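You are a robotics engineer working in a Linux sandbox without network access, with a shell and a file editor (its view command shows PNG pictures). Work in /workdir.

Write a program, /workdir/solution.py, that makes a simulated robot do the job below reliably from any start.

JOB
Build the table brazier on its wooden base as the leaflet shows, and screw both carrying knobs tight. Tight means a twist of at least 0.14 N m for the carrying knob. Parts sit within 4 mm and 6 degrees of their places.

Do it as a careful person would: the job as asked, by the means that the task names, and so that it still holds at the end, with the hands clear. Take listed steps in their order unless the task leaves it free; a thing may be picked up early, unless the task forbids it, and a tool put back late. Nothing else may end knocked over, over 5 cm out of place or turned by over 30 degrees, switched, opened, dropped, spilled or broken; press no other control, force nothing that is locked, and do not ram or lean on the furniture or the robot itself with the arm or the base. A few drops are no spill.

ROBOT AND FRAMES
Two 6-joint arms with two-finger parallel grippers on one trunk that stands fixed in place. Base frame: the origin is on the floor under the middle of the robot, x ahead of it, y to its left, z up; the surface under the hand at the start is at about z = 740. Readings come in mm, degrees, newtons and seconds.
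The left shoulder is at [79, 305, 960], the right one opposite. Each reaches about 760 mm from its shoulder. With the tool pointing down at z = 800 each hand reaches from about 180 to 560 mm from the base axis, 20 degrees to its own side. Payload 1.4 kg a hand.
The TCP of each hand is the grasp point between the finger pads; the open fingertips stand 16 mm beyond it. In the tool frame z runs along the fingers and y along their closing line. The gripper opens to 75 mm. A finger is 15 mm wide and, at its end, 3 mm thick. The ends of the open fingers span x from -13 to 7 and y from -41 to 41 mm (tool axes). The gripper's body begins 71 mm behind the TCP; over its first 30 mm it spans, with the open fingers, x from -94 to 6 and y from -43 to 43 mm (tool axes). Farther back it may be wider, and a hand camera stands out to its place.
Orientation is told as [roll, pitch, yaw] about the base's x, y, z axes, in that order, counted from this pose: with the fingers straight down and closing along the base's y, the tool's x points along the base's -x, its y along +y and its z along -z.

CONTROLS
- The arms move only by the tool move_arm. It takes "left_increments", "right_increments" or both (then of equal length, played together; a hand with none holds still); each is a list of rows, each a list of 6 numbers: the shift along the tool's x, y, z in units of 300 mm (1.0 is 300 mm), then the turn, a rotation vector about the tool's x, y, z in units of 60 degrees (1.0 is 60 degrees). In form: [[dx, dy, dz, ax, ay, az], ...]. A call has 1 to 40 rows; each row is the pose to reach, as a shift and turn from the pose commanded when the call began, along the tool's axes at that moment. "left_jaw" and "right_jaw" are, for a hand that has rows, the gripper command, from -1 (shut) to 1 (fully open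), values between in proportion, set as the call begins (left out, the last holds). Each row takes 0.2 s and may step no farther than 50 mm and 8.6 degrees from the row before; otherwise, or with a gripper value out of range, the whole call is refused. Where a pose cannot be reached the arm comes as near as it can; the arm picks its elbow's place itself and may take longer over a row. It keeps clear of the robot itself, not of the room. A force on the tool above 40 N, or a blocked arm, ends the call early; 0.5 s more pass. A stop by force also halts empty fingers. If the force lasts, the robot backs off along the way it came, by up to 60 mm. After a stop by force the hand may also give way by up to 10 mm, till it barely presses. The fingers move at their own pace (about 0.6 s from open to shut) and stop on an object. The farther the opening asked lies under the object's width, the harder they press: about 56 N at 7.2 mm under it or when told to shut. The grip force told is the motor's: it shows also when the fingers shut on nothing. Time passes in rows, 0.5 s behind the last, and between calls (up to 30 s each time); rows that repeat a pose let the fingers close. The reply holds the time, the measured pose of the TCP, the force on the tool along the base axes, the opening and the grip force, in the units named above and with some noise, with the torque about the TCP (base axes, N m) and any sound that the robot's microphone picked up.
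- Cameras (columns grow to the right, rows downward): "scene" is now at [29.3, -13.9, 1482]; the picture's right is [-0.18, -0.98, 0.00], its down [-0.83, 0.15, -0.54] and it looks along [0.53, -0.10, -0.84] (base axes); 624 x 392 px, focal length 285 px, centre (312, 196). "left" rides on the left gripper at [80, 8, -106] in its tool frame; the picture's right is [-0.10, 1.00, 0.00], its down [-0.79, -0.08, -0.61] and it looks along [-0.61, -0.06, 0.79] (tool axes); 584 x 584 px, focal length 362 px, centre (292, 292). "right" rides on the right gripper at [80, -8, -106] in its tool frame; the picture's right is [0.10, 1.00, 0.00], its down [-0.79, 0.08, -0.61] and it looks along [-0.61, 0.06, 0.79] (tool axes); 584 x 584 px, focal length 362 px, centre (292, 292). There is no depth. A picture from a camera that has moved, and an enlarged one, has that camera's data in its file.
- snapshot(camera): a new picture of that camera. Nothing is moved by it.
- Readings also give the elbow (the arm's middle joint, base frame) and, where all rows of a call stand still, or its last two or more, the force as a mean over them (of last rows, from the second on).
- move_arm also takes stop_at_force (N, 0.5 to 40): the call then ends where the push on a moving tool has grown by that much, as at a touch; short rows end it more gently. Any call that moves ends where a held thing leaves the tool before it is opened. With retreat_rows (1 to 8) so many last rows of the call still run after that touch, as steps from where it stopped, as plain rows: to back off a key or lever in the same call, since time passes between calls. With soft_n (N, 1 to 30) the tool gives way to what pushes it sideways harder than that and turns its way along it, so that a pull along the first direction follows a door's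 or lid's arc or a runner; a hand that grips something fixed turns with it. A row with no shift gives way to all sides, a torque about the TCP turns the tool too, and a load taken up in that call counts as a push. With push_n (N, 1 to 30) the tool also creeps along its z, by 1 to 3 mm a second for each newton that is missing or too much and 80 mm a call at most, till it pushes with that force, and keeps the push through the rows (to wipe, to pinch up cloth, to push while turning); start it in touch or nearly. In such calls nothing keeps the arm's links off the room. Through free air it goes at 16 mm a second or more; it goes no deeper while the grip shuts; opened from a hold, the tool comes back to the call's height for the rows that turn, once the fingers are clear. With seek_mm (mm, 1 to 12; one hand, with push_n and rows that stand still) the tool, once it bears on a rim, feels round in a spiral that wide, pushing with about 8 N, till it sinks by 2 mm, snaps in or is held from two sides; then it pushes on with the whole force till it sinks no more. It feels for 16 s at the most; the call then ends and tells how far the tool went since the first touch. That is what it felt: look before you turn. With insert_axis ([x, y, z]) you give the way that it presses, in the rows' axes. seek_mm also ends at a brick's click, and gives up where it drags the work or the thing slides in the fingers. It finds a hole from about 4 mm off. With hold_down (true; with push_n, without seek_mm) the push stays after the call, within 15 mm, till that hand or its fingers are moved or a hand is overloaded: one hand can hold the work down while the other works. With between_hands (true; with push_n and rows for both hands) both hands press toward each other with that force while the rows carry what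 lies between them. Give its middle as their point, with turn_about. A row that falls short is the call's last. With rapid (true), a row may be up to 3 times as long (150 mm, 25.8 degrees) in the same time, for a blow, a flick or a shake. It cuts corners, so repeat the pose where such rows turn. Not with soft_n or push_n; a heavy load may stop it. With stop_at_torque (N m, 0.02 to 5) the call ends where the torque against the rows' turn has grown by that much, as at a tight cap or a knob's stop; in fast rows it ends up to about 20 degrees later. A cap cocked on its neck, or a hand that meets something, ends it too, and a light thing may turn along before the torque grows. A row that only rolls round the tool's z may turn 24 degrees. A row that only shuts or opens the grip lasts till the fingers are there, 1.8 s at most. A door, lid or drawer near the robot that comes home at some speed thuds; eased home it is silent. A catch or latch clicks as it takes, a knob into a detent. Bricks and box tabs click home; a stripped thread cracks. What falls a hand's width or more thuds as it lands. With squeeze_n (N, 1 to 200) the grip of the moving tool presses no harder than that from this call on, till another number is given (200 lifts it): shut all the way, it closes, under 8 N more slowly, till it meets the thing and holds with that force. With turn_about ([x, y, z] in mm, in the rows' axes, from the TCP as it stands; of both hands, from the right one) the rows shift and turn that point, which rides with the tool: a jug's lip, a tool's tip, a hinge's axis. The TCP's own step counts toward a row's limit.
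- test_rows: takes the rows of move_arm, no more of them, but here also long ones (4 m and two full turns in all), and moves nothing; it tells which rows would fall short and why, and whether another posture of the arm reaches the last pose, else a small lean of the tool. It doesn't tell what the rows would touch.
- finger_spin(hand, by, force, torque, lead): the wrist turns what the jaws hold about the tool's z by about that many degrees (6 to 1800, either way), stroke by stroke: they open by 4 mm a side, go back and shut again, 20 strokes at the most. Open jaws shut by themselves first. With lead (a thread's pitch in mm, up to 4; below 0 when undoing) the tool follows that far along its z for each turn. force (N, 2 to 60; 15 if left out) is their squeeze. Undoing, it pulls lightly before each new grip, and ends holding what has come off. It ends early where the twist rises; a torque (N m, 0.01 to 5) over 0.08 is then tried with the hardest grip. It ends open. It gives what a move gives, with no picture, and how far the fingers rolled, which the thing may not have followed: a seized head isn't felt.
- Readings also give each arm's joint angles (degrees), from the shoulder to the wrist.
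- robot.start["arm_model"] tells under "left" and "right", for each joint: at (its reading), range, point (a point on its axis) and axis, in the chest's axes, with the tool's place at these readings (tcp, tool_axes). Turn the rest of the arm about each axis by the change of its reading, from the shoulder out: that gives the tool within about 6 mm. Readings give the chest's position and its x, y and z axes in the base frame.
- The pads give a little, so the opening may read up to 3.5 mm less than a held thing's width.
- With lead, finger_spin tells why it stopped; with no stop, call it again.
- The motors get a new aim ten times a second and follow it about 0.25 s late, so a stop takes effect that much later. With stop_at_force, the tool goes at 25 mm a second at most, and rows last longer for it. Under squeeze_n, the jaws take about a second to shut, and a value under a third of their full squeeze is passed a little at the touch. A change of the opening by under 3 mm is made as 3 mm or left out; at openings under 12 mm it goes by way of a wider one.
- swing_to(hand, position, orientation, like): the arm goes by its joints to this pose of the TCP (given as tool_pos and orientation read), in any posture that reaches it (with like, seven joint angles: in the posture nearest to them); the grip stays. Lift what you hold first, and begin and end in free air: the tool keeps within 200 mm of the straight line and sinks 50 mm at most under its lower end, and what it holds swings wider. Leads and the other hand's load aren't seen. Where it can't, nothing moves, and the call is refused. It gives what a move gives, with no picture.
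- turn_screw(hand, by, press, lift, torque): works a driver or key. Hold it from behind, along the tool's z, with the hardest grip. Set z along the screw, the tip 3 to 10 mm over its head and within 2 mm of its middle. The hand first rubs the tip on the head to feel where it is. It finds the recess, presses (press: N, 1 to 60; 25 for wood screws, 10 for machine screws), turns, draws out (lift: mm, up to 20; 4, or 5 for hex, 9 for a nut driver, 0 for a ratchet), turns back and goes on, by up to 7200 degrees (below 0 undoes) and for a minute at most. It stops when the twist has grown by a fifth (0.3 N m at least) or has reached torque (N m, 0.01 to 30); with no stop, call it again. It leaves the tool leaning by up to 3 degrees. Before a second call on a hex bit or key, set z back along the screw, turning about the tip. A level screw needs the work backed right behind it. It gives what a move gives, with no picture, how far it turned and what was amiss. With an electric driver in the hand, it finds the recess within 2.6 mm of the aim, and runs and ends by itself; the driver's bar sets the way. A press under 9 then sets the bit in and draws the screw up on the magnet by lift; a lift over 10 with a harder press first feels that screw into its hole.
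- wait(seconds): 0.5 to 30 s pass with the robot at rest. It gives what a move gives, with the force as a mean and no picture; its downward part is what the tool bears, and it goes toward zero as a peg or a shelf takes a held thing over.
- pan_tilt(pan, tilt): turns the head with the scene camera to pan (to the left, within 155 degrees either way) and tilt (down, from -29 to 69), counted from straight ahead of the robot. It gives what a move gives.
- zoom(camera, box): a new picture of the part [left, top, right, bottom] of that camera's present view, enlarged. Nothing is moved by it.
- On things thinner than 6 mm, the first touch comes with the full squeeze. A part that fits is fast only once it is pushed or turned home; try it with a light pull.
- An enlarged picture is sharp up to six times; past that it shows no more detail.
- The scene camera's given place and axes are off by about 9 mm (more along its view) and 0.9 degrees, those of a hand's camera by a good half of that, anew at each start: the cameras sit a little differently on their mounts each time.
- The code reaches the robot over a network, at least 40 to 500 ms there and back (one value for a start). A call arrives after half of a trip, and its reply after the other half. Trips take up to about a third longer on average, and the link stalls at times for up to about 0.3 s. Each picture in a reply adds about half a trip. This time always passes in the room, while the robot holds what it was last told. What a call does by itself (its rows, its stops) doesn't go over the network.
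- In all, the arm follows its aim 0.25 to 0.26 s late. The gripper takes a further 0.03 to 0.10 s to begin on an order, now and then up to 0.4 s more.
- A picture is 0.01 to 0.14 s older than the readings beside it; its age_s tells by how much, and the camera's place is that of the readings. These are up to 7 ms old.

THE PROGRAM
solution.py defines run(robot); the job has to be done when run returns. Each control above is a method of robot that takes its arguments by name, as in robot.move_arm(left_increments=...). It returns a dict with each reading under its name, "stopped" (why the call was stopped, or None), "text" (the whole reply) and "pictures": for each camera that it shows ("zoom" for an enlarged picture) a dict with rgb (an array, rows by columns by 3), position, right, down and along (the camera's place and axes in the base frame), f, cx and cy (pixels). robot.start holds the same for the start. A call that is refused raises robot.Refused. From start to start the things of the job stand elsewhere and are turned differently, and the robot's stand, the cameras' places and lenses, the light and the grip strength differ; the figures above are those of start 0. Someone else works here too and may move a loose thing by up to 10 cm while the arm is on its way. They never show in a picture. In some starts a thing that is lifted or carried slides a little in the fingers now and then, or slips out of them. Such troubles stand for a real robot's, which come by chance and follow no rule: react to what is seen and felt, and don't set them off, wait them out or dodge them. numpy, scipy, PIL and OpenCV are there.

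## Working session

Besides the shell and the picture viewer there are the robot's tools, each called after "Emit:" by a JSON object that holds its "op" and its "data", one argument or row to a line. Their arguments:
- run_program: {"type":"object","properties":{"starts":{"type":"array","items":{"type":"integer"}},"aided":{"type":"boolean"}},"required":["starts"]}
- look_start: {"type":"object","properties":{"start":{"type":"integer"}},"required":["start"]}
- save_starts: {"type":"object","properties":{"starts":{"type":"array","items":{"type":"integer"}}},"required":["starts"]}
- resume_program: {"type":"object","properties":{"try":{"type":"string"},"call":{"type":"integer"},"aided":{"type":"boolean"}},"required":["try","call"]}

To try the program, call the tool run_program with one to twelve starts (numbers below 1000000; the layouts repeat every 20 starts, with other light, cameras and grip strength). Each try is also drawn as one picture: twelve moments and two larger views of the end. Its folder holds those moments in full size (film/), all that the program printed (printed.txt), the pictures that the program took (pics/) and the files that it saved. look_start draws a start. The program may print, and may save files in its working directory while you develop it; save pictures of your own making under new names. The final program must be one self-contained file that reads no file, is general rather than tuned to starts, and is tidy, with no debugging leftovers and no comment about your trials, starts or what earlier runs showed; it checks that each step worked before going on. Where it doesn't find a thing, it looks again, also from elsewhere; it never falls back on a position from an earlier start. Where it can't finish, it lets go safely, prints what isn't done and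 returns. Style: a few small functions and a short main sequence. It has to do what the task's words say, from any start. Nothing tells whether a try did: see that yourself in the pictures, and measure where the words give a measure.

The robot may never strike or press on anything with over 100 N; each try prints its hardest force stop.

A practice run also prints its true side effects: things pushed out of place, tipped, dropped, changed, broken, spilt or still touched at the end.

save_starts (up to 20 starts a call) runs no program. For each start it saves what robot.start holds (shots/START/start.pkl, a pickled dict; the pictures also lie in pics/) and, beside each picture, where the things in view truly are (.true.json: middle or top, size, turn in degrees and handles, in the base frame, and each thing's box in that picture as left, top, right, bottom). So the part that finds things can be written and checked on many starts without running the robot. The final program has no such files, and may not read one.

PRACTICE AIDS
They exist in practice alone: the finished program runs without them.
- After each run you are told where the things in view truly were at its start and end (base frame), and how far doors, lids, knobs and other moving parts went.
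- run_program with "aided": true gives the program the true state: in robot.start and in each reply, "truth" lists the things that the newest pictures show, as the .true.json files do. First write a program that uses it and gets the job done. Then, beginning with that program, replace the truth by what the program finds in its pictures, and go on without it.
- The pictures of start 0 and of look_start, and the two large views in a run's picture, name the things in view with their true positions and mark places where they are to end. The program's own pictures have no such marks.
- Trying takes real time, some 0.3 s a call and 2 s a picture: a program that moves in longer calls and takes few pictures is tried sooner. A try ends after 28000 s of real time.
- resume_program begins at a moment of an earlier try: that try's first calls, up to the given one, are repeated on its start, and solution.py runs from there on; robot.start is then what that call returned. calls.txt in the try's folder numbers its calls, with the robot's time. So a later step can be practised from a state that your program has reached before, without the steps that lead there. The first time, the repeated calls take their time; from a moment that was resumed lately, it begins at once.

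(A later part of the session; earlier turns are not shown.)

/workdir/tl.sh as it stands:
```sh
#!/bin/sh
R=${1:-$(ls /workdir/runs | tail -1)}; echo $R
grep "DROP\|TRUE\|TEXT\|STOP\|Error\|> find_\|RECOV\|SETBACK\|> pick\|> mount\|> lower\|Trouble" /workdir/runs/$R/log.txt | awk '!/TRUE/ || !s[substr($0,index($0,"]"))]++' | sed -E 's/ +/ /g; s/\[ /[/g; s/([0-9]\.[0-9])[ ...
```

```bash
cd /workdir && cat tmp/tip.py && cat tmp/tl.sh && cat src/build.sh && cat src/g_build.py
```

```text
MAXREC = 99
def right_all(w):
    for knob in loose_parts(w, KNOB):
        if knob.tipped: stand_up(w, knob)
def show(w):
    w.hands_away(); w.look_over()
    for t in _S["truth"]:
        if "knob" in t["name"]: log("TRUE", t["name"], t["centre"], t.get("yaw"), t.get("tilt"))
def _run(robot):
    w = World(robot); make_things(w); get_ready(w)
    rng = np.random.default_rng(int(abs(robot.start["left_tool_pos"][0]) * 10))
    for n in range(4):
        knob = parts_of(w, KNOB)[n % 2]
        try:
            arm = next(a for a in nearer_first(w, knob) if plan_grip(w, a, knob, least=-4))
            pick(w, arm, knob, *plan_grip(w, arm, knob, least=-4)[:2])
            for _ in range(3000):
                spot = on_table(rng.uniform(max(w.table[0] + 100, 310), 440), arm.side * rng.uniform(0, 430), rng.uniform(0, 360))
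                T = spot @ shift(z=7) @ turn("y", rng.choice([-30, 30])) @ knob.grasp(0)
                if w.gap(spot[None, :3, 3] + (0, 0, 10))[0] > 50 and arm.freedom(T) > 3 and arm.freedom(shift(z=25) @ T) > 3 and room(w, knob, T, 45) > 8: break
            arm.travel(shift(z=25) @ T); arm.settle(T, 3); arm.jaws(60); arm.line(shift(z=40) @ T)
            w.put(knob, spot); log("DROPPED", n, _name(spot))
        except (Trouble, StopIteration) as e: log("SETBACK before", e)
        for k in range(4):
            try:
                _save("trial"); _recover(w); show(w); survey(w); right_all(w); show(w); log("RECOVERED", k); break
            except Trouble as e: log("SETBACK", e)
        else: return
def nearer_first(world, part):
    return sorted(world.arms.values(), key=lambda arm: -arm.side * world.pose(part)[1, 3])
for d in "$@"; do echo == $d; grep -E "DROPPED|SETBACK|RECOVERED|-> stand_as|\] stand_up|\] tip_back|\] pick|set_down|STOP|TEXT|Error|Trace" $d/log.txt | grep -v "tipped 0" | sed 's/\[ *-*0\. *-*0\. *-*0\. *-*0\.\]//; s/carrying //; s/\[\([0-9]*\) [0-9]*\]/\1/; s/-> stand_as_seen//; s/ 740\.//; s/  */ /g' | awk '/TEXT/{if(t++)next} {if(!/TEXT/)t=0; print}' | cut -c1-110 | tr '\n' ';' | sed 's/;[0-9]* DROPPED/\nDROPPED/g'; echo; done
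#!/bin/sh
cd /workdir/src; cat [a-g]_*.py "$@" > ../solution.py; python -m py_compile ../solution.py
# ---------------------------------------------------------------- fitting the parts

NUDGES = sorted(((i + j / 2, 0.87 * j) for i in range(-3, 4) for j in range(-2, 3)),
                key=lambda nudge: norm(np.multiply(nudge, (1, 1.4))))[:17]


def way_in(part, place, height):
    """Where the part is to be at this height over its place. A brick starts well clear of the end
    wall of its pocket and is then led down along that wall."""
    outward = np.interp(height, (10, 15), (8, -2.7)) if part.name == BRICK else 0
    return shift(outward * np.sign(place[0, 3]), 0, height) @ place


def lower(arm, base, place, top):
    """Lowers the part from `top` over its place until it is in or caught; gives the height left."""
    part = arm.load
    for height in np.linspace(top, -4.5, int(top / 9) + 2)[1:]:
        arm.line(base @ way_in(part, place, height) @ inv(part.rel), 3)
        left = between(base @ place, arm.pose @ part.rel)[2]
        if left > height + 9:
            break
    check_hold(arm)
    return left


def insert(world, arm, holder, place):
    """Lines the held part up by sight and lowers it; where it catches, lifts it and tries a little aside."""
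    part = arm.load
    pitch = 1.6 if part.name == KNOB else 2.6
    arm.travel(world.pose(holder) @ way_in(part, place, part.rise + 18) @ inv(part.rel))
    heights = (part.rise + 10, part.rise + 4)
    for nudge in NUDGES:
        aim = place @ shift(*np.multiply(nudge, pitch))
        for height in heights:
            T = world.measure(look_past_load(arm), holder)
            corners = move(part.rel, block(*part.half[:2], 0, 0))
            arm.settle(T @ way_in(part, aim, height) @ inv(part.rel), 0.43 * pitch, corners)
        left = lower(arm, T, aim, height)
        if left < part.snag:
            break
        heights = (left + 7 if part.name in (SIDE_PLATE, KNOB) else part.rise + 6,)
        arm.settle(T @ way_in(part, aim, heights[0] + 2) @ inv(part.rel), 3, step=6)
    else:
        raise Trouble(f"a {part.name} does not go into its place")
    part.holder, part.rel = holder, place @ shift(z=6 * (part.name == KNOB))
    let_go(arm)


def handiest(world, arm, holder, places):
    return max(places, key=lambda place: arm.freedom(world.pose(holder) @ place @ inv(arm.load.rel)))


def put_back(world, arm):
    """Returns the held part to its rack or to the table."""
    holder, place = arm.load.source
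    if holder is None:
        set_aside(world, arm)
    else:
        insert(world, arm, holder, handiest(world, arm, holder, [place @ S for S in arm.load.turns]))


def fetch(world, part, goals):
    """Takes the part with a hand that can also put it in; gives that arm."""
    either = part.holder is None and part.name != KNOB
    arms = [world.arms[side] for side in (part.side, -part.side)[:1 + either]]
    for least in (0, 0, -3, -6):
        for arm in arms:
            if plan := plan_grip(world, arm, part, goals, part.rise + 10, least, max(least - 2, -6)):
                pick(world, arm, part, *plan[:2])
                return arm
        if part.holder is None and part.name in (BRICK, KNOB):
            move_aside(world, part, [])
        elif part.holder not in (None, world.base):
            bring_rack(world, arms[0], part.holder)
    raise Trouble(f"a {part.name} is out of reach")


def mount(world, part):
    if part.tipped:
        stand_up(world, part)
    places = [part.place @ S for S in HALF_TURNS[:1 if part.name == KNOB else 2]]
    arm = fetch(world, part, [world.pose(world.base) @ place for place in places])
    insert(world, arm, world.base, handiest(world, arm, world.base, places))
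    arm.jaws(75)
    world.locate(arm.look(), part)


def crooked_bars(world, tolerance):
    """Measures the bars' lengthwise places from the head; gives those that lie off."""
    world.hands_away()
    world.look_over()
    view = world.zoom(world.pose(world.base) @ shift(z=70), 150)
    base = world.measure(view, world.base)
    for bar in parts_of(world, BAR):
        world.locate_in(view, base, bar, (10,) + BAR_PLAY[1:])
    return [bar for bar in parts_of(world, BAR) if abs(bar.rel[0, 3]) > tolerance]


def centre_bar(world, bar):
    """Slides a bar along its notches to the middle."""
    arm, off = world.arms[bar.side], bar.rel[0, 3]
    plan = plan_grip(world, arm, bar, least=-6)
    if not plan:
        raise Trouble(f"a {BAR} is out of reach")
    reach_for(world, arm, bar, *plan[:2], bar.width + 9)
    arm.jaws(0)
    arm.settle(pose(world.pose(world.base)[:3, :3] @ (-off, 0, 1)) @ arm.pose, 0.8)
    let_go(arm)


# ---------------------------------------------------------------- screwing the knobs down

def roll_lag(arm):
    """Degrees by which the wrist's roll is held back from its clockwise turn."""
    return -between(arm.command, arm.told)[5]


def is_tight(arm, idle):
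    """Grips hard and leads the wrist a few degrees on, which limits the twist to about 0.4 N m.
    idle: the lag and the torque that a freely running knob gives."""
    arm.jaws(0)
    if not arm.grips(32):
        raise Trouble(f"a {KNOB} has come off its stud")
    held = 0
    for _ in range(12):
        arm.roll([3 + idle[0] - roll_lag(arm)] * 2)
        held += roll_lag(arm) > idle[0] + 2 and arm.torque > idle[1] + 0.2
        if held == 2 or roll_lag(arm) < idle[0] + 0.9:
            break
    return held == 2


def begin_stroke(world, arm, knob):
    """Sets the open fingers round the knob; gives how far they can roll from there past the bars' ends."""
    axis = reach_for(world, arm, knob, 0, np.eye(4), 44)[:3, 3] - (0, 0, knob.rel[2, 3] - knob.place[2, 3] - 3)
    square = yaw_of(world.pose(world.base)) + 90 + 90 * knob.side
    tools = [T for yaw in range(25, -26, -1) if arm.freedom(T := pose(axis) @ turn("z", square + yaw) @ DOWN) > 1][:46]
    if len(tools) < 12:
        raise Trouble(f"there is no room to turn a {KNOB}")
    arm.settle(tools[len(tools) // 2], 1)
    arm.roll([-(len(tools) // 2)])
    return len(tools) - 1


def tighten(world, knob):
    """Turns the knob in short strokes, with a grip so light that it slips at the stop, then makes it fast."""
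    arm = world.arms[knob.side]
    stroke, felt = begin_stroke(world, arm, knob), []
    start = arm.command
    for k in range(int(4000 / stroke)):
        arm.roll([0, 0, stroke / 2, stroke], 29.7)
        felt.append((roll_lag(arm), arm.torque))
        arm.roll(np.linspace(0, between(arm.command, start)[5], 3), 38)
        idle = np.median(felt, 0)
        if k % 16 == 15 or k > 3 and felt[-1][0] > idle[0] + 0.5:
            if is_tight(arm, idle):
                let_go(arm)
                knob.rel = knob.place
                world.locate(arm.look(), knob)
                return knob.rel[2, 3] < knob.place[2, 3] + 3.5
            arm.roll([0, 0, between(arm.command, start)[5]], 38)
    raise Trouble(f"a {KNOB} does not come tight")


# ---------------------------------------------------------------- the job

def get_ready(world):
    """Clears the head's view, finds the things and the table's edges, and calibrates the arms."""
    if not world.table:
        for arm in world.arms.values():
            arm.line(arm.home, 30)
            arm.find_camera()
        survey(world)
        world.table = table_edges(world)
    for arm in world.arms.values():
        if not arm.calibrated:
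            calibrate(world, arm)


def fit_all(world, name):
    for part in parts_of(world, name):
        if not part.done:
            on_stud = name == KNOB and part.holder is world.base and norm((part.rel - part.place)[:2, 3]) < 6
            if not on_stud:
                mount(world, part)
            part.done = name != KNOB or tighten(world, part)


def true_bars(world, tolerance):
    for _ in range(6):
        crooked = crooked_bars(world, tolerance)
        if not crooked:
            return
        for bar in crooked:
            centre_bar(world, bar)
    raise Trouble("the grill bars do not lie evenly")


def build(world):
    """Does whatever is still left of the job."""
    if not world.contents(world.base):
        bring_base(world)
    for name in ORDER:
        fit_all(world, name)
        if name in (BAR, KNOB):
            true_bars(world, 3.3 if any(knob.holder for knob in parts_of(world, KNOB)) else 2.4)
    return_racks(world)
    if undone(world):
        raise Trouble("the last check failed")


def free_hands(world):
    """Lets go of what the hands only touch and puts back what they hold."""
    reply = world.robot.wait(seconds=0.5)
    for arm in world.arms.values():
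        arm.note(reply)
        if arm.load and not arm.grips(arm.load.width):
            world.lay(arm.load, world.pose(arm.load))
        arm.relax()
        if not arm.load:
            arm.jaws(min(75, arm.width + 10))
    for arm in sorted(world.arms.values(), key=lambda arm: bool(arm.load)):
        if arm.load:
            put_back(world, arm)
        arm.go_home()


def lay_loads_down(world):
    for arm in world.arms.values():
        if arm.load:
            set_aside(world, arm)


def undone(world):
    return ([f"a {part.name} is not {'tight' if part.name == KNOB else 'in its place'}"
             for part in parts_of(world) if not part.done] + [f"the {rack.name} is not back" for rack in astray(world)])


def leave(world):
    """Frees the hands, returns the racks and takes the hands away, as far as each of these can be done."""
    for step in (free_hands, lay_loads_down, return_racks, World.hands_away):
        with suppress(Trouble):
            step(world)


def run(robot):
    world = World(robot)
    make_things(world)
    for attempt in range(12):
        try:
            if attempt:
                free_hands(world)
                survey(world)
            get_ready(world)
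            build(world)
            break
        except Trouble as trouble:
            print("Setback:", trouble)
    leave(world)
    left = undone(world)
    print("Not done: " + "; ".join(left) if left else "The brazier is built and both knobs are tight.")
```

```bash
cd /workdir && cat src/f_steps.py
```

```text
# ---------------------------------------------------------------- the parts and their places

ORDER = "firebrick", "notched end plate", "side plate", "grill bar", "carrying knob"
BRICK, END_PLATE, SIDE_PLATE, BAR, KNOB = ORDER
PLATES = END_PLATE, SIDE_PLATE
HALF_TURNS = [np.eye(4), turn("z", 180)]
BRICK_PLAY, PLATE_PLAY = (0.7, 0.7, 0.3, 0.3, 0.3, 0.4), (0.7, 0.4, 0.3, 2, 0.2, 0.3)
BAR_PLAY, KNOB_PLAY = (0.7, 0.6, 0.4, 0.1, 0.2, 0.3), (0.7, 0.7, 2.5, 0.7, 0.7, 0.1)
SPINS = [turn("z", angle) for angle in range(0, 360, 15)]
STANCES = {tipped: shift(x, 0, z) @ turn("y", -tipped)  # how a knob can rest, with its head over the origin
           for tipped, x, z in ((0, 0, 0), (77, 25.8, 10.7), (90, 26.5, 16), (180, 0, 37))}


class Part(Body):
    """side: the hand that fits it. grip: height of the TCP in it. Lifted by `rise` it is clear of its
    place; below `snag` nothing can catch it any more. play: how far it may lie off in its holder.
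    turns: the turns that leave it the same. tilts: those of the hand that may grip it."""

    def __init__(self, name, shape, size, grip, rise, snag, play, turns=HALF_TURNS, bottom=0.0):
        super().__init__(name, shape, size, bottom)
        self.grip, self.rise, self.snag, self.play, self.turns = grip, rise, snag, play, turns
        self.tilts = [0] if name == KNOB else range(-32 if name in PLATES else -24, 17, 8)
        self.width, self.tipped, self.done = size[1], 0, False
        self.side = self.place = None

    def grasp(self, tilt):
        """The tool's pose in the part's frame. A fallen bar is taken with the fingertips; over a knob
        that has tipped over the hand leans the way it fell."""
        if self.tipped:
            return shift(z=16) @ HALF_TURNS[tilt > 0] @ DOWN @ turn("y", tilt) @ shift(z=-8)
        return shift(z=9 if self.name == BAR and self.fallen is not None else self.grip) @ DOWN @ turn("y", tilt)

    def stand(self, tipped):
        """Tips a knob's model over by so many degrees; it then needs room for the leaning hand."""
        if tipped != self.tipped:
            self.shape, self.tipped = self.shape.placed(STANCES[tipped] @ inv(STANCES[self.tipped])), tipped
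            self.turns, self.tilts = (SPINS[:1], (-18, -4, 4, 18)) if tipped else (SPINS, [0])
            self.points = box(range(-112, 33, 16) if tipped else (-16, 0, 16), (-16, 0, 16), (0, 37))


def make_parts():
    rolls = [T @ turn("x", roll) for T in HALF_TURNS for roll in range(-35, 36, 5)]
    kinds = [
        ((BRICK, brick_shape(), (97, 54, 22), 24, 22, 2.4, BRICK_PLAY),
         [(side, shift(-51 * side, v, 24)) for side in (1, -1) for v in (35, -35)]),
        ((END_PLATE, end_plate_shape(), (172, 3, 84), 76, 22, 7, PLATE_PLAY),
         [(1, shift(u, 0, 24) @ turn("z", 90)) for u in (106, -106)]),
        ((SIDE_PLATE, side_plate_shape(), (240, 3, 62), 56, 75, 15, PLATE_PLAY),
         [(1, shift(0, v, 33)) for v in (74, -74)]),
        ((BAR, bar_shape(), (240, 10, 10), 2, 10, 10, BAR_PLAY, rolls, -5),
         [(-1, shift(0, 57.5 - 23 * k, 106)) for k in range(6)]),
        ((KNOB, knob_shape(), (32, 32, 37), 36, 15, 10, KNOB_PLAY, SPINS),
         [(side, shift(-150 * side, 0, 20.5) @ turn("z", 90 + 80 * side)) for side in (1, -1)])]
    for kind, places in kinds:
        for side, place in places:
            part = Part(*kind)
            part.side, part.place = side, place
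            yield part


def make_things(world):
    world.base = world.add(Body("base", base_shape(), (350, 192, 30)))
    plate_rack = world.add(Body("plate rack", plate_rack_shape(), (140, 184, 30)))
    bar_rack = world.add(Body("bar rack", bar_rack_shape(), (160, 224, 27)))
    for part in make_parts():
        world.add(part)
    for k, plate in enumerate(parts_of(world, *PLATES)):
        plate.holder, plate.rel = plate_rack, shift(0, 46 * k - 69, 10)
    for k, bar in enumerate(parts_of(world, BAR)):
        bar.holder, bar.rel = bar_rack, shift(0, 40 * k - 100, 27)


def parts_of(world, *names):
    return [body for body in world.bodies if body.name in (names or ORDER)]


def loose_parts(world, *names):
    return [part for part in parts_of(world, *names) if part.holder is None]


def survey(world):
    """Finds everything that stands on the table and gives each hand the loose parts on its side."""
    search(world, world.contents(None))
    for name in (BRICK, KNOB):
        parts = [part for part in loose_parts(world, name) if part.fallen is None]
        leftmost_first = sorted(parts, key=lambda part: -world.pose(part)[1, 3])
        for part, (slot, tipped) in zip(parts, [(other.slot, other.tipped) for other in leftmost_first]):
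            part.slot = slot
            part.stand(tipped)


def calibrate(world, arm):
    """Looks at the base from a few sides, which tells the filter the joints' offsets."""
    target = move(world.pose(world.base), (-60 * arm.side, 0, 25))
    for yaw, tilt in ((25, 15), (70, 0), (-10, 25), (45, 0)):
        axes = turn("z", -yaw * arm.side) @ DOWN @ turn("y", -tilt)
        arm.travel(pose(target) @ axes @ shift(60, 0, -140))
        world.measure(arm.look(), world.base)
    arm.calibrated = True
    arm.go_home()


# ---------------------------------------------------------------- taking and setting down

def room(world, part, tool, opening):
    """How far the open hand is from the table, the robot's trunk and all things but the part and what lies under it."""
    points, below = move(tool, hand_points(opening)), (*tool[:2, 3], TABLE + 5)
    under = [body for body in world.bodies if not isinstance(body, Part) and body.gap(world.pose(body), below) < 0]
    hand, camera = np.split(points[:, ::2] - TRUNK_CORNER, [-len(HAND_CAMERA)])
    trunk = min(hand.max(1).min(), camera.mean(0).max())
    return min(world.gap(points, under + [part, part.holder]).min(), points[:, 2].min() - TABLE + 10, trunk)


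def ease(world, arm, part, T, grasp, rise, opening):
    """How well the hand can hold the part at T and `rise` above it, by the joints' freedom and the room
    round it. Above 0 it is comfortable, below -6 impossible."""
    tool = T @ grasp
    score = min(arm.freedom(tool), arm.freedom(shift(z=rise) @ tool), 10) - 4
    return min(score, room(world, part, tool, opening) - 2) if score > -6 else score


def easiest(world, arm, part, poses, grasp, rise, opening):
    options = ((ease(world, arm, part, T, grasp, rise, opening), T) for T in poses)
    return max(options, key=lambda option: option[0] - 0.1 * lean_of(option[1]))


def plan_grip(world, arm, part, goals=(), rise=25, least=0, least_later=0, tilts=None):
    """The tilt of the hand, the part's turn for the grip and the goal that suit each other best, if any do.
    A fallen plate may lean between the open fingers by some slant."""
    plans, now = [], world.pose(part)
    slants = range(-48, 49, 12) if part.name in PLATES and part.fallen is not None else [0]
    for tilt, slant in product(tilts or part.tilts, slants):
        grasp, T = part.grasp(tilt), now @ shift(z=part.grip) @ turn("x", slant) @ shift(z=-part.grip)
        first, here = easiest(world, arm, part, [T @ S for S in part.turns], grasp, 24, part.width + max(9, abs(slant)))
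        later, goal = 6, None
        if goals and first > least:
            later, goal = easiest(world, arm, part, goals, grasp, rise, part.width + 3)
        if first > least and later > least_later:
            score = min(first, later) + 0.2 * max(first, later) - 0.1 * (abs(tilt) + lean_of(here) + 1.5 * abs(slant))
            plans.append((score, tilt, inv(now) @ here, goal))
    return max(plans, key=lambda plan: plan[0])[1:] if plans else None


def reach_for(world, arm, part, tilt, here, opening):
    """Looks twice on the way down and brings the open fingers round the part; gives the tool's aim."""
    def over(T, height):
        return T @ here @ shift(z=height) @ part.grasp(tilt)

    world.hands_away(but=[arm])
    arm.jaws(75)
    arm.travel(over(world.pose(part), 65))
    T = world.locate(arm.look(), part, doubt=6)
    if part.holder is not world.base:
        arm.line(arm.drawn_in(over(T, part.middle[2] + part.half[2] - part.grip + 28)))
        T = world.locate(arm.look(), part)
    arm.jaws(opening)
    arm.settle(arm.drawn_in(over(T, 24)), 1.6)
    if part.holder is world.base:
        T = world.measure(arm.look(), world.base) @ part.rel
    if part.fallen is None:
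        arm.settle(over(T, 0), 1.3, step=8)
    else:  # what it lies on may stop the fingers
        arm.settle(over(T, 7), 1.3, step=8)
        arm.line(over(T, -2), 4)
    return over(T, 0)


def pick(world, arm, part, tilt, here):
    tool = world.pose(part) @ here @ part.grasp(tilt)
    spare = next((s for s in (21, 15) if part.name != BAR and room(world, part, tool, part.width + s) > 4), 9)
    slant = lean_of(here) if part.name in PLATES else 0
    T = reach_for(world, arm, part, tilt, here, part.width + max(spare, slant))
    if slant > 1:  # the open fingers swing the plate up on its lower edge, which may sink into a slot of the rack
        arm.line(T := pose(-world.pose(part)[:3, :3] @ here[:3, 3]) @ T, 5)
        arm.settle(T := shift(z=-14) @ T, 2, step=5)
    arm.jaws(0)
    if not arm.grips(part.width):
        raise Trouble(f"a {part.name} was not gripped")
    off = between(arm.pose, T) * (1, 0, 1, 0, 1, 0)
    if part.fallen is None:
        part.source = part.holder, part.rel
    part.holder, part.rel, part.fallen = arm, twist(off) @ inv(part.grasp(tilt)), None
    arm.settle(arm.drawn_in(shift(z=30) @ arm.pose), 3, step=6)
    check_hold(arm)


def check_hold(arm):
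    if not arm.grips(arm.load.width):
        raise Trouble(f"a {arm.load.name} has left the fingers")


def look_past_load(arm):
    """Measures how the part lies between the fingers and gives the view with the part masked."""
    check_hold(arm)
    part, view = arm.load, arm.look()
    slip = 0.2 if part.name in (SIDE_PLATE, BAR) else 2  # the camera does not see their ends
    cov = spread(slip, 0.4, slip, 0.3, 0.75 * slip, 0.3)
    M, _, share = fit(view, part.shape.untinted().placed(part.rel), arm.mount, cov, view.mask)
    if share > FOUND:
        part.rel = inv(arm.mount) @ M @ part.rel
    view.mask = view.covered(part.shape.solids, arm.mount @ part.rel)
    return view


def let_go(arm):
    """Hands the part's weight over, opens the fingers a little and draws them up."""
    arm.relax()
    arm.jaws(arm.width + 9)
    arm.line(arm.drawn_in(shift(z=32) @ arm.aim()), 8)


def set_down(world, arm, spot):
    part = arm.load
    arm.travel(shift(z=25) @ spot @ inv(part.rel))
    look_past_load(arm)
    arm.settle(shift(z=8) @ spot @ inv(part.rel), 2)
    arm.line(shift(z=-4) @ spot @ inv(part.rel), 4)
    world.put(part, arm.pose @ part.rel, doubt=3)
    let_go(arm)
    world.locate(arm.look(), part)


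def free_spots(world, part, near, reserved):
    """Places on the table with room round them, those near a point first."""
    front, right, left = world.table
    grid = box(np.arange(max(front + 25, 245), 560, 10), np.arange(right + 90, left - 90, 10), [TABLE])
    options = []
    for yaw in (0, 90):
        points = grid[:, None] + move(turn("z", yaw), part.points)
        room = np.min([world.gap(points, without=[part])] + [body.gap(T, points) for body, T in reserved], 0).min(1)
        cost = norm(grid[:, :2] - near, axis=1) - 6 * np.minimum(room, 40)
        fits = (room > 14) & (points[..., 0].min(1) > front + 8)
        options += [(c, on_table(x, y, yaw)) for c, (x, y, _) in zip(cost[fits], grid[fits])]
    return [T for _, T in sorted(options, key=lambda option: option[0])][:450:3]


def set_aside(world, arm):
    """Sets the held part down on a free place on the hand's own side."""
    part = arm.load
    turns = SPINS if part.tipped else part.turns
    for spot in free_spots(world, part, own_side(arm), ()):
        score, T = easiest(world, arm, part, [spot @ S for S in turns], inv(part.rel), 25, part.width + 9)
        if score > 0:
            return set_down(world, arm, T)
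    raise Trouble(f"there is no room to set a {part.name} down")


def own_side(arm):
    return 330, 380 * arm.side


def relocate(world, arm, part, near, reserved):
    """Moves a loose part to a free place near a point; tells whether this hand could."""
    if plan_grip(world, arm, part, least=-4):
        for spot in free_spots(world, part, near, reserved):
            if plan := plan_grip(world, arm, part, [spot @ S for S in part.turns], least=-4, least_later=0):
                pick(world, arm, part, *plan[:2])
                set_down(world, arm, plan[2])
                return True
    return False


def in_the_way(world, part, reserved, margin=12):
    points = move(world.pose(part), part.points)
    return any(body.gap(T, points).min() < margin for body, T in reserved)


def move_aside(world, part, reserved):
    """Moves a loose part out of the reserved room and into reach of the hand that is to fit it.
    Where the fingers have no room, a neighbour is moved first."""
    own, other = world.arms[part.side], world.arms[-part.side]
    for _ in range(4):
        if plan_grip(world, own, part, least=-4) and not in_the_way(world, part, reserved):
            return
        moves = [(own, part, own_side(own), reserved)]
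        moves += [(arm, neighbour, own_side(arm), reserved) for neighbour in loose_parts(world) for arm in (own, other)
                  if neighbour is not part and in_the_way(world, neighbour, [(part, world.pose(part))], 26)]
        if not any(relocate(world, *args) for args in moves + [(other, part, (300, 0), [])]):
            break
    raise Trouble(f"there is no room for a {part.name}")


def tip_back(world, arm, knob, plan):
    """Takes a knob with the hand leaning one way and sets it down with the hand leaning the other way:
    from its head onto its side, or from its side onto its foot."""
    pick(world, arm, knob, *plan[:2])
    tipped = 90 if knob.tipped == 180 else 0
    before, after = (pose(move(STANCES[angle], (0, 0, 26.5))) for angle in (knob.tipped, tipped))
    knob.rel = knob.rel @ before @ turn("y", -77) @ inv(after)
    knob.stand(tipped)
    set_aside(world, arm)


def stand_up(world, knob):
    """Puts a knob that has tipped over on its foot. Where the hand cannot lean, it moves the knob first."""
    arm, taken = world.arms[knob.side], [(body, world.pose(body)) for body in world.bodies if body is not knob]
    for _ in range(6):
        move_aside(world, knob, taken)
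        if plan := plan_grip(world, arm, knob, least=-2, tilts=(34, -42)):
            tip_back(world, arm, knob, plan)
        else:
            taken.append((knob, world.pose(knob)))
        if not knob.tipped:
            return
    raise Trouble(f"there is no room to stand a {KNOB} up")


# ---------------------------------------------------------------- bringing things into reach

def sweep(world, body, way):
    """The room that a thing and its contents pass through when it slides along these poses."""
    corners = [world.pose(body)] + way
    poses = corners[:1] + [T for A, B in zip(corners, way) for T in steps(A, B, 20)]
    return [(body, T) for T in poses] + [(part, T @ part.rel) for T in poses for part in world.contents(body)]


def overhang(world, body, T):
    return max(0, world.table[0] - move(T, body.points)[:, 0].min())


def find_way(world, body, goals):
    """A slide past the base and the racks, straight or round a corner, to the first goal that it can get to."""
    start, skip = world.pose(body), [body] + world.contents(body) + loose_parts(world)
    needed = min(12, *(world.gap(move(world.pose(b), b.points), skip).min() - 1 for b in [body] + world.contents(body)))
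    for goal in goals:
        corners = [on_table(A[0, 3], B[1, 3], yaw_of(A)) for A, B in ((goal, start), (start, goal))]
        for way in [goal], [corners[0], goal], [corners[1], goal]:
            if overhang(world, body, goal) < 30 and all(world.gap(move(T, b.points), skip).min() > needed
                                                        for b, T in sweep(world, body, way)[::-1]):
                return way


def handle(world, arm, body, way):
    """Where on the base or a rack the hand can grip it for this slide, and how wide the grip is."""
    points, width = {"base": ([(-106 * arm.side, -33, 48)], 12), "bar rack": ([(-67, -108, 30), (67, -108, 30)], 16),
                     "plate rack": (box((-48, 48), (-77, -90), [32]), 24)}[body.name]
    options = []
    for point, tilt in product(points, (10, 20, 28, 34, 42)):
        grasp = pose(point) @ turn("z", 90) @ DOWN @ turn("y", -tilt)
        tools = [T @ grasp for T in [world.pose(body), shift(z=25) @ world.pose(body)] + way]
        room = world.gap(move(tools[0], hand_points(width + 24)), [body] + loose_parts(world)).min()
        options.append((min(*map(arm.freedom, tools), room, 8) - 0.05 * tilt, grasp))
    score, grasp = max(options, key=lambda option: option[0])
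    return (grasp, width) if score > -2.5 else None


def drag(world, body, goal, grasps):
    """Pulls on until the hands' readings tell that the gripped thing is at the goal."""
    aim = now = world.pose(body)
    for _ in range(4):
        way = steps(aim, aim @ twist(between(now, goal)), 9, 2)[:40]
        stopped, aim = world.move({arm: [T @ grasp for T in way] for arm, grasp in grasps.items()}), way[-1]
        seen = np.mean([between(goal, arm.pose @ inv(grasp)) for arm, grasp in grasps.items()], 0)
        now = goal @ twist(seen * (1, 1, 0, 0, 0, 1))
        if stopped or norm(seen[:2]) < 5:
            break
    world.put(body, now, doubt=6)
    for arm in grasps:
        arm.relax()


def slide(world, body, way, arms):
    """Grips the base or a rack with those hands that reach it and slides it along these poses."""
    grips = {arm: grip for arm in arms if (grip := handle(world, arm, body, way))}
    if not grips:
        raise Trouble(f"the {body.name} is out of reach")
    world.hands_away(but=grips)
    for arm, (grasp, width) in grips.items():
        arm.jaws(width + 30)
        arm.travel(shift(z=50) @ world.pose(body) @ grasp)
        T = world.measure(arm.look(), body, doubt=6)
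        arm.settle(arm.drawn_in(shift(z=25) @ T @ grasp), 2)
        arm.settle(T @ grasp, 1.5, step=8)
        arm.jaws(0)
        if not arm.grips(width):
            raise Trouble(f"the {body.name} was not gripped")
    grasps = {arm: inv(world.pose(body)) @ arm.pose for arm in grips}
    for goal in way:
        drag(world, body, goal, grasps)
    for arm, (grasp, width) in grips.items():
        arm.jaws(width + 24)
        arm.line(arm.drawn_in(shift(z=50) @ arm.aim()))
        world.measure(arm.look(), body)


def clear_way(world, body, way):
    """Takes loose parts out of a slide's way, and out of the gap that it leaves between the base and the robot."""
    reserved = sweep(world, body, way + [shift(x=-45) @ way[-1]] * (body is world.base))
    for part in sorted(loose_parts(world), key=lambda part: (part.name != BRICK, -abs(world.pose(part)[1, 3]))):
        if body is world.base or in_the_way(world, part, reserved):
            move_aside(world, part, reserved)


def stretch(world, T):
    """How far the hands have to reach for the farthest place on a base that stands at T."""
    return max(norm((T @ part.place)[:2, 3] - hub(part.side)[:2]) + 0.3 * part.rise for part in parts_of(world))


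def bring_base(world):
    """Slides the base to where both hands can work on all of it."""
    def cost(T):
        return (max(stretch(world, T), 498) + 0.5 * overhang(world, base, T) + 0.4 * abs(yaw_of(T) + 87)
                + 0.03 * norm(between(world.pose(base), T)))

    base = world.base
    goals = [on_table(*goal) for goal in product(range(340, 450, 10), range(-40, 70, 10), range(-97, -81, 5))]
    for _ in range(4):
        way = find_way(world, base, sorted(goals, key=cost))
        if not way or cost(world.pose(base)) < cost(way[-1]) + 10:
            return
        clear_way(world, base, way)
        slide(world, base, way, world.arms.values())
    raise Trouble("the base did not slide into reach")


def bring_rack(world, arm, rack):
    """Slides a rack nearer, by no more than its last part needs."""
    def handy(T):
        poses = [shift(x=10) @ T @ last.rel @ S for S in last.turns]
        return easiest(world, arm, last, poses, last.grasp(0), 24, 0)[0] > 0

    start, last = world.pose(rack), world.contents(rack)[-1]
    moves = sorted(product(range(10, 200, 10), range(-60, 101, 20), (-10, 0, 10)),
                   key=lambda m: norm(np.multiply(m, (1, 1, 2))))
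    goals = (shift(-dx, dy * arm.side) @ start @ turn("z", yaw) for dx, dy, yaw in moves)
    way = not handy(start) and find_way(world, rack, filter(handy, goals))
    if way and handle(world, arm, rack, way):
        clear_way(world, rack, way)
        rack.origin = start if rack.origin is None else rack.origin
        slide(world, rack, way, [arm])


def astray(world):
    """The racks that have been slid and are not back yet."""
    return [rack for rack in world.bodies
            if rack.origin is not None and norm(between(world.pose(rack), rack.origin)) > 25]


def return_racks(world):
    for _ in range(3):
        for rack in astray(world):
            way = find_way(world, rack, [shift(y=dy) @ rack.origin for dy in (0, 8, -8, 16, -16)]) or [rack.origin]
            slide(world, rack, way, [world.arms[1 if rack.name == "plate rack" else -1]])
```

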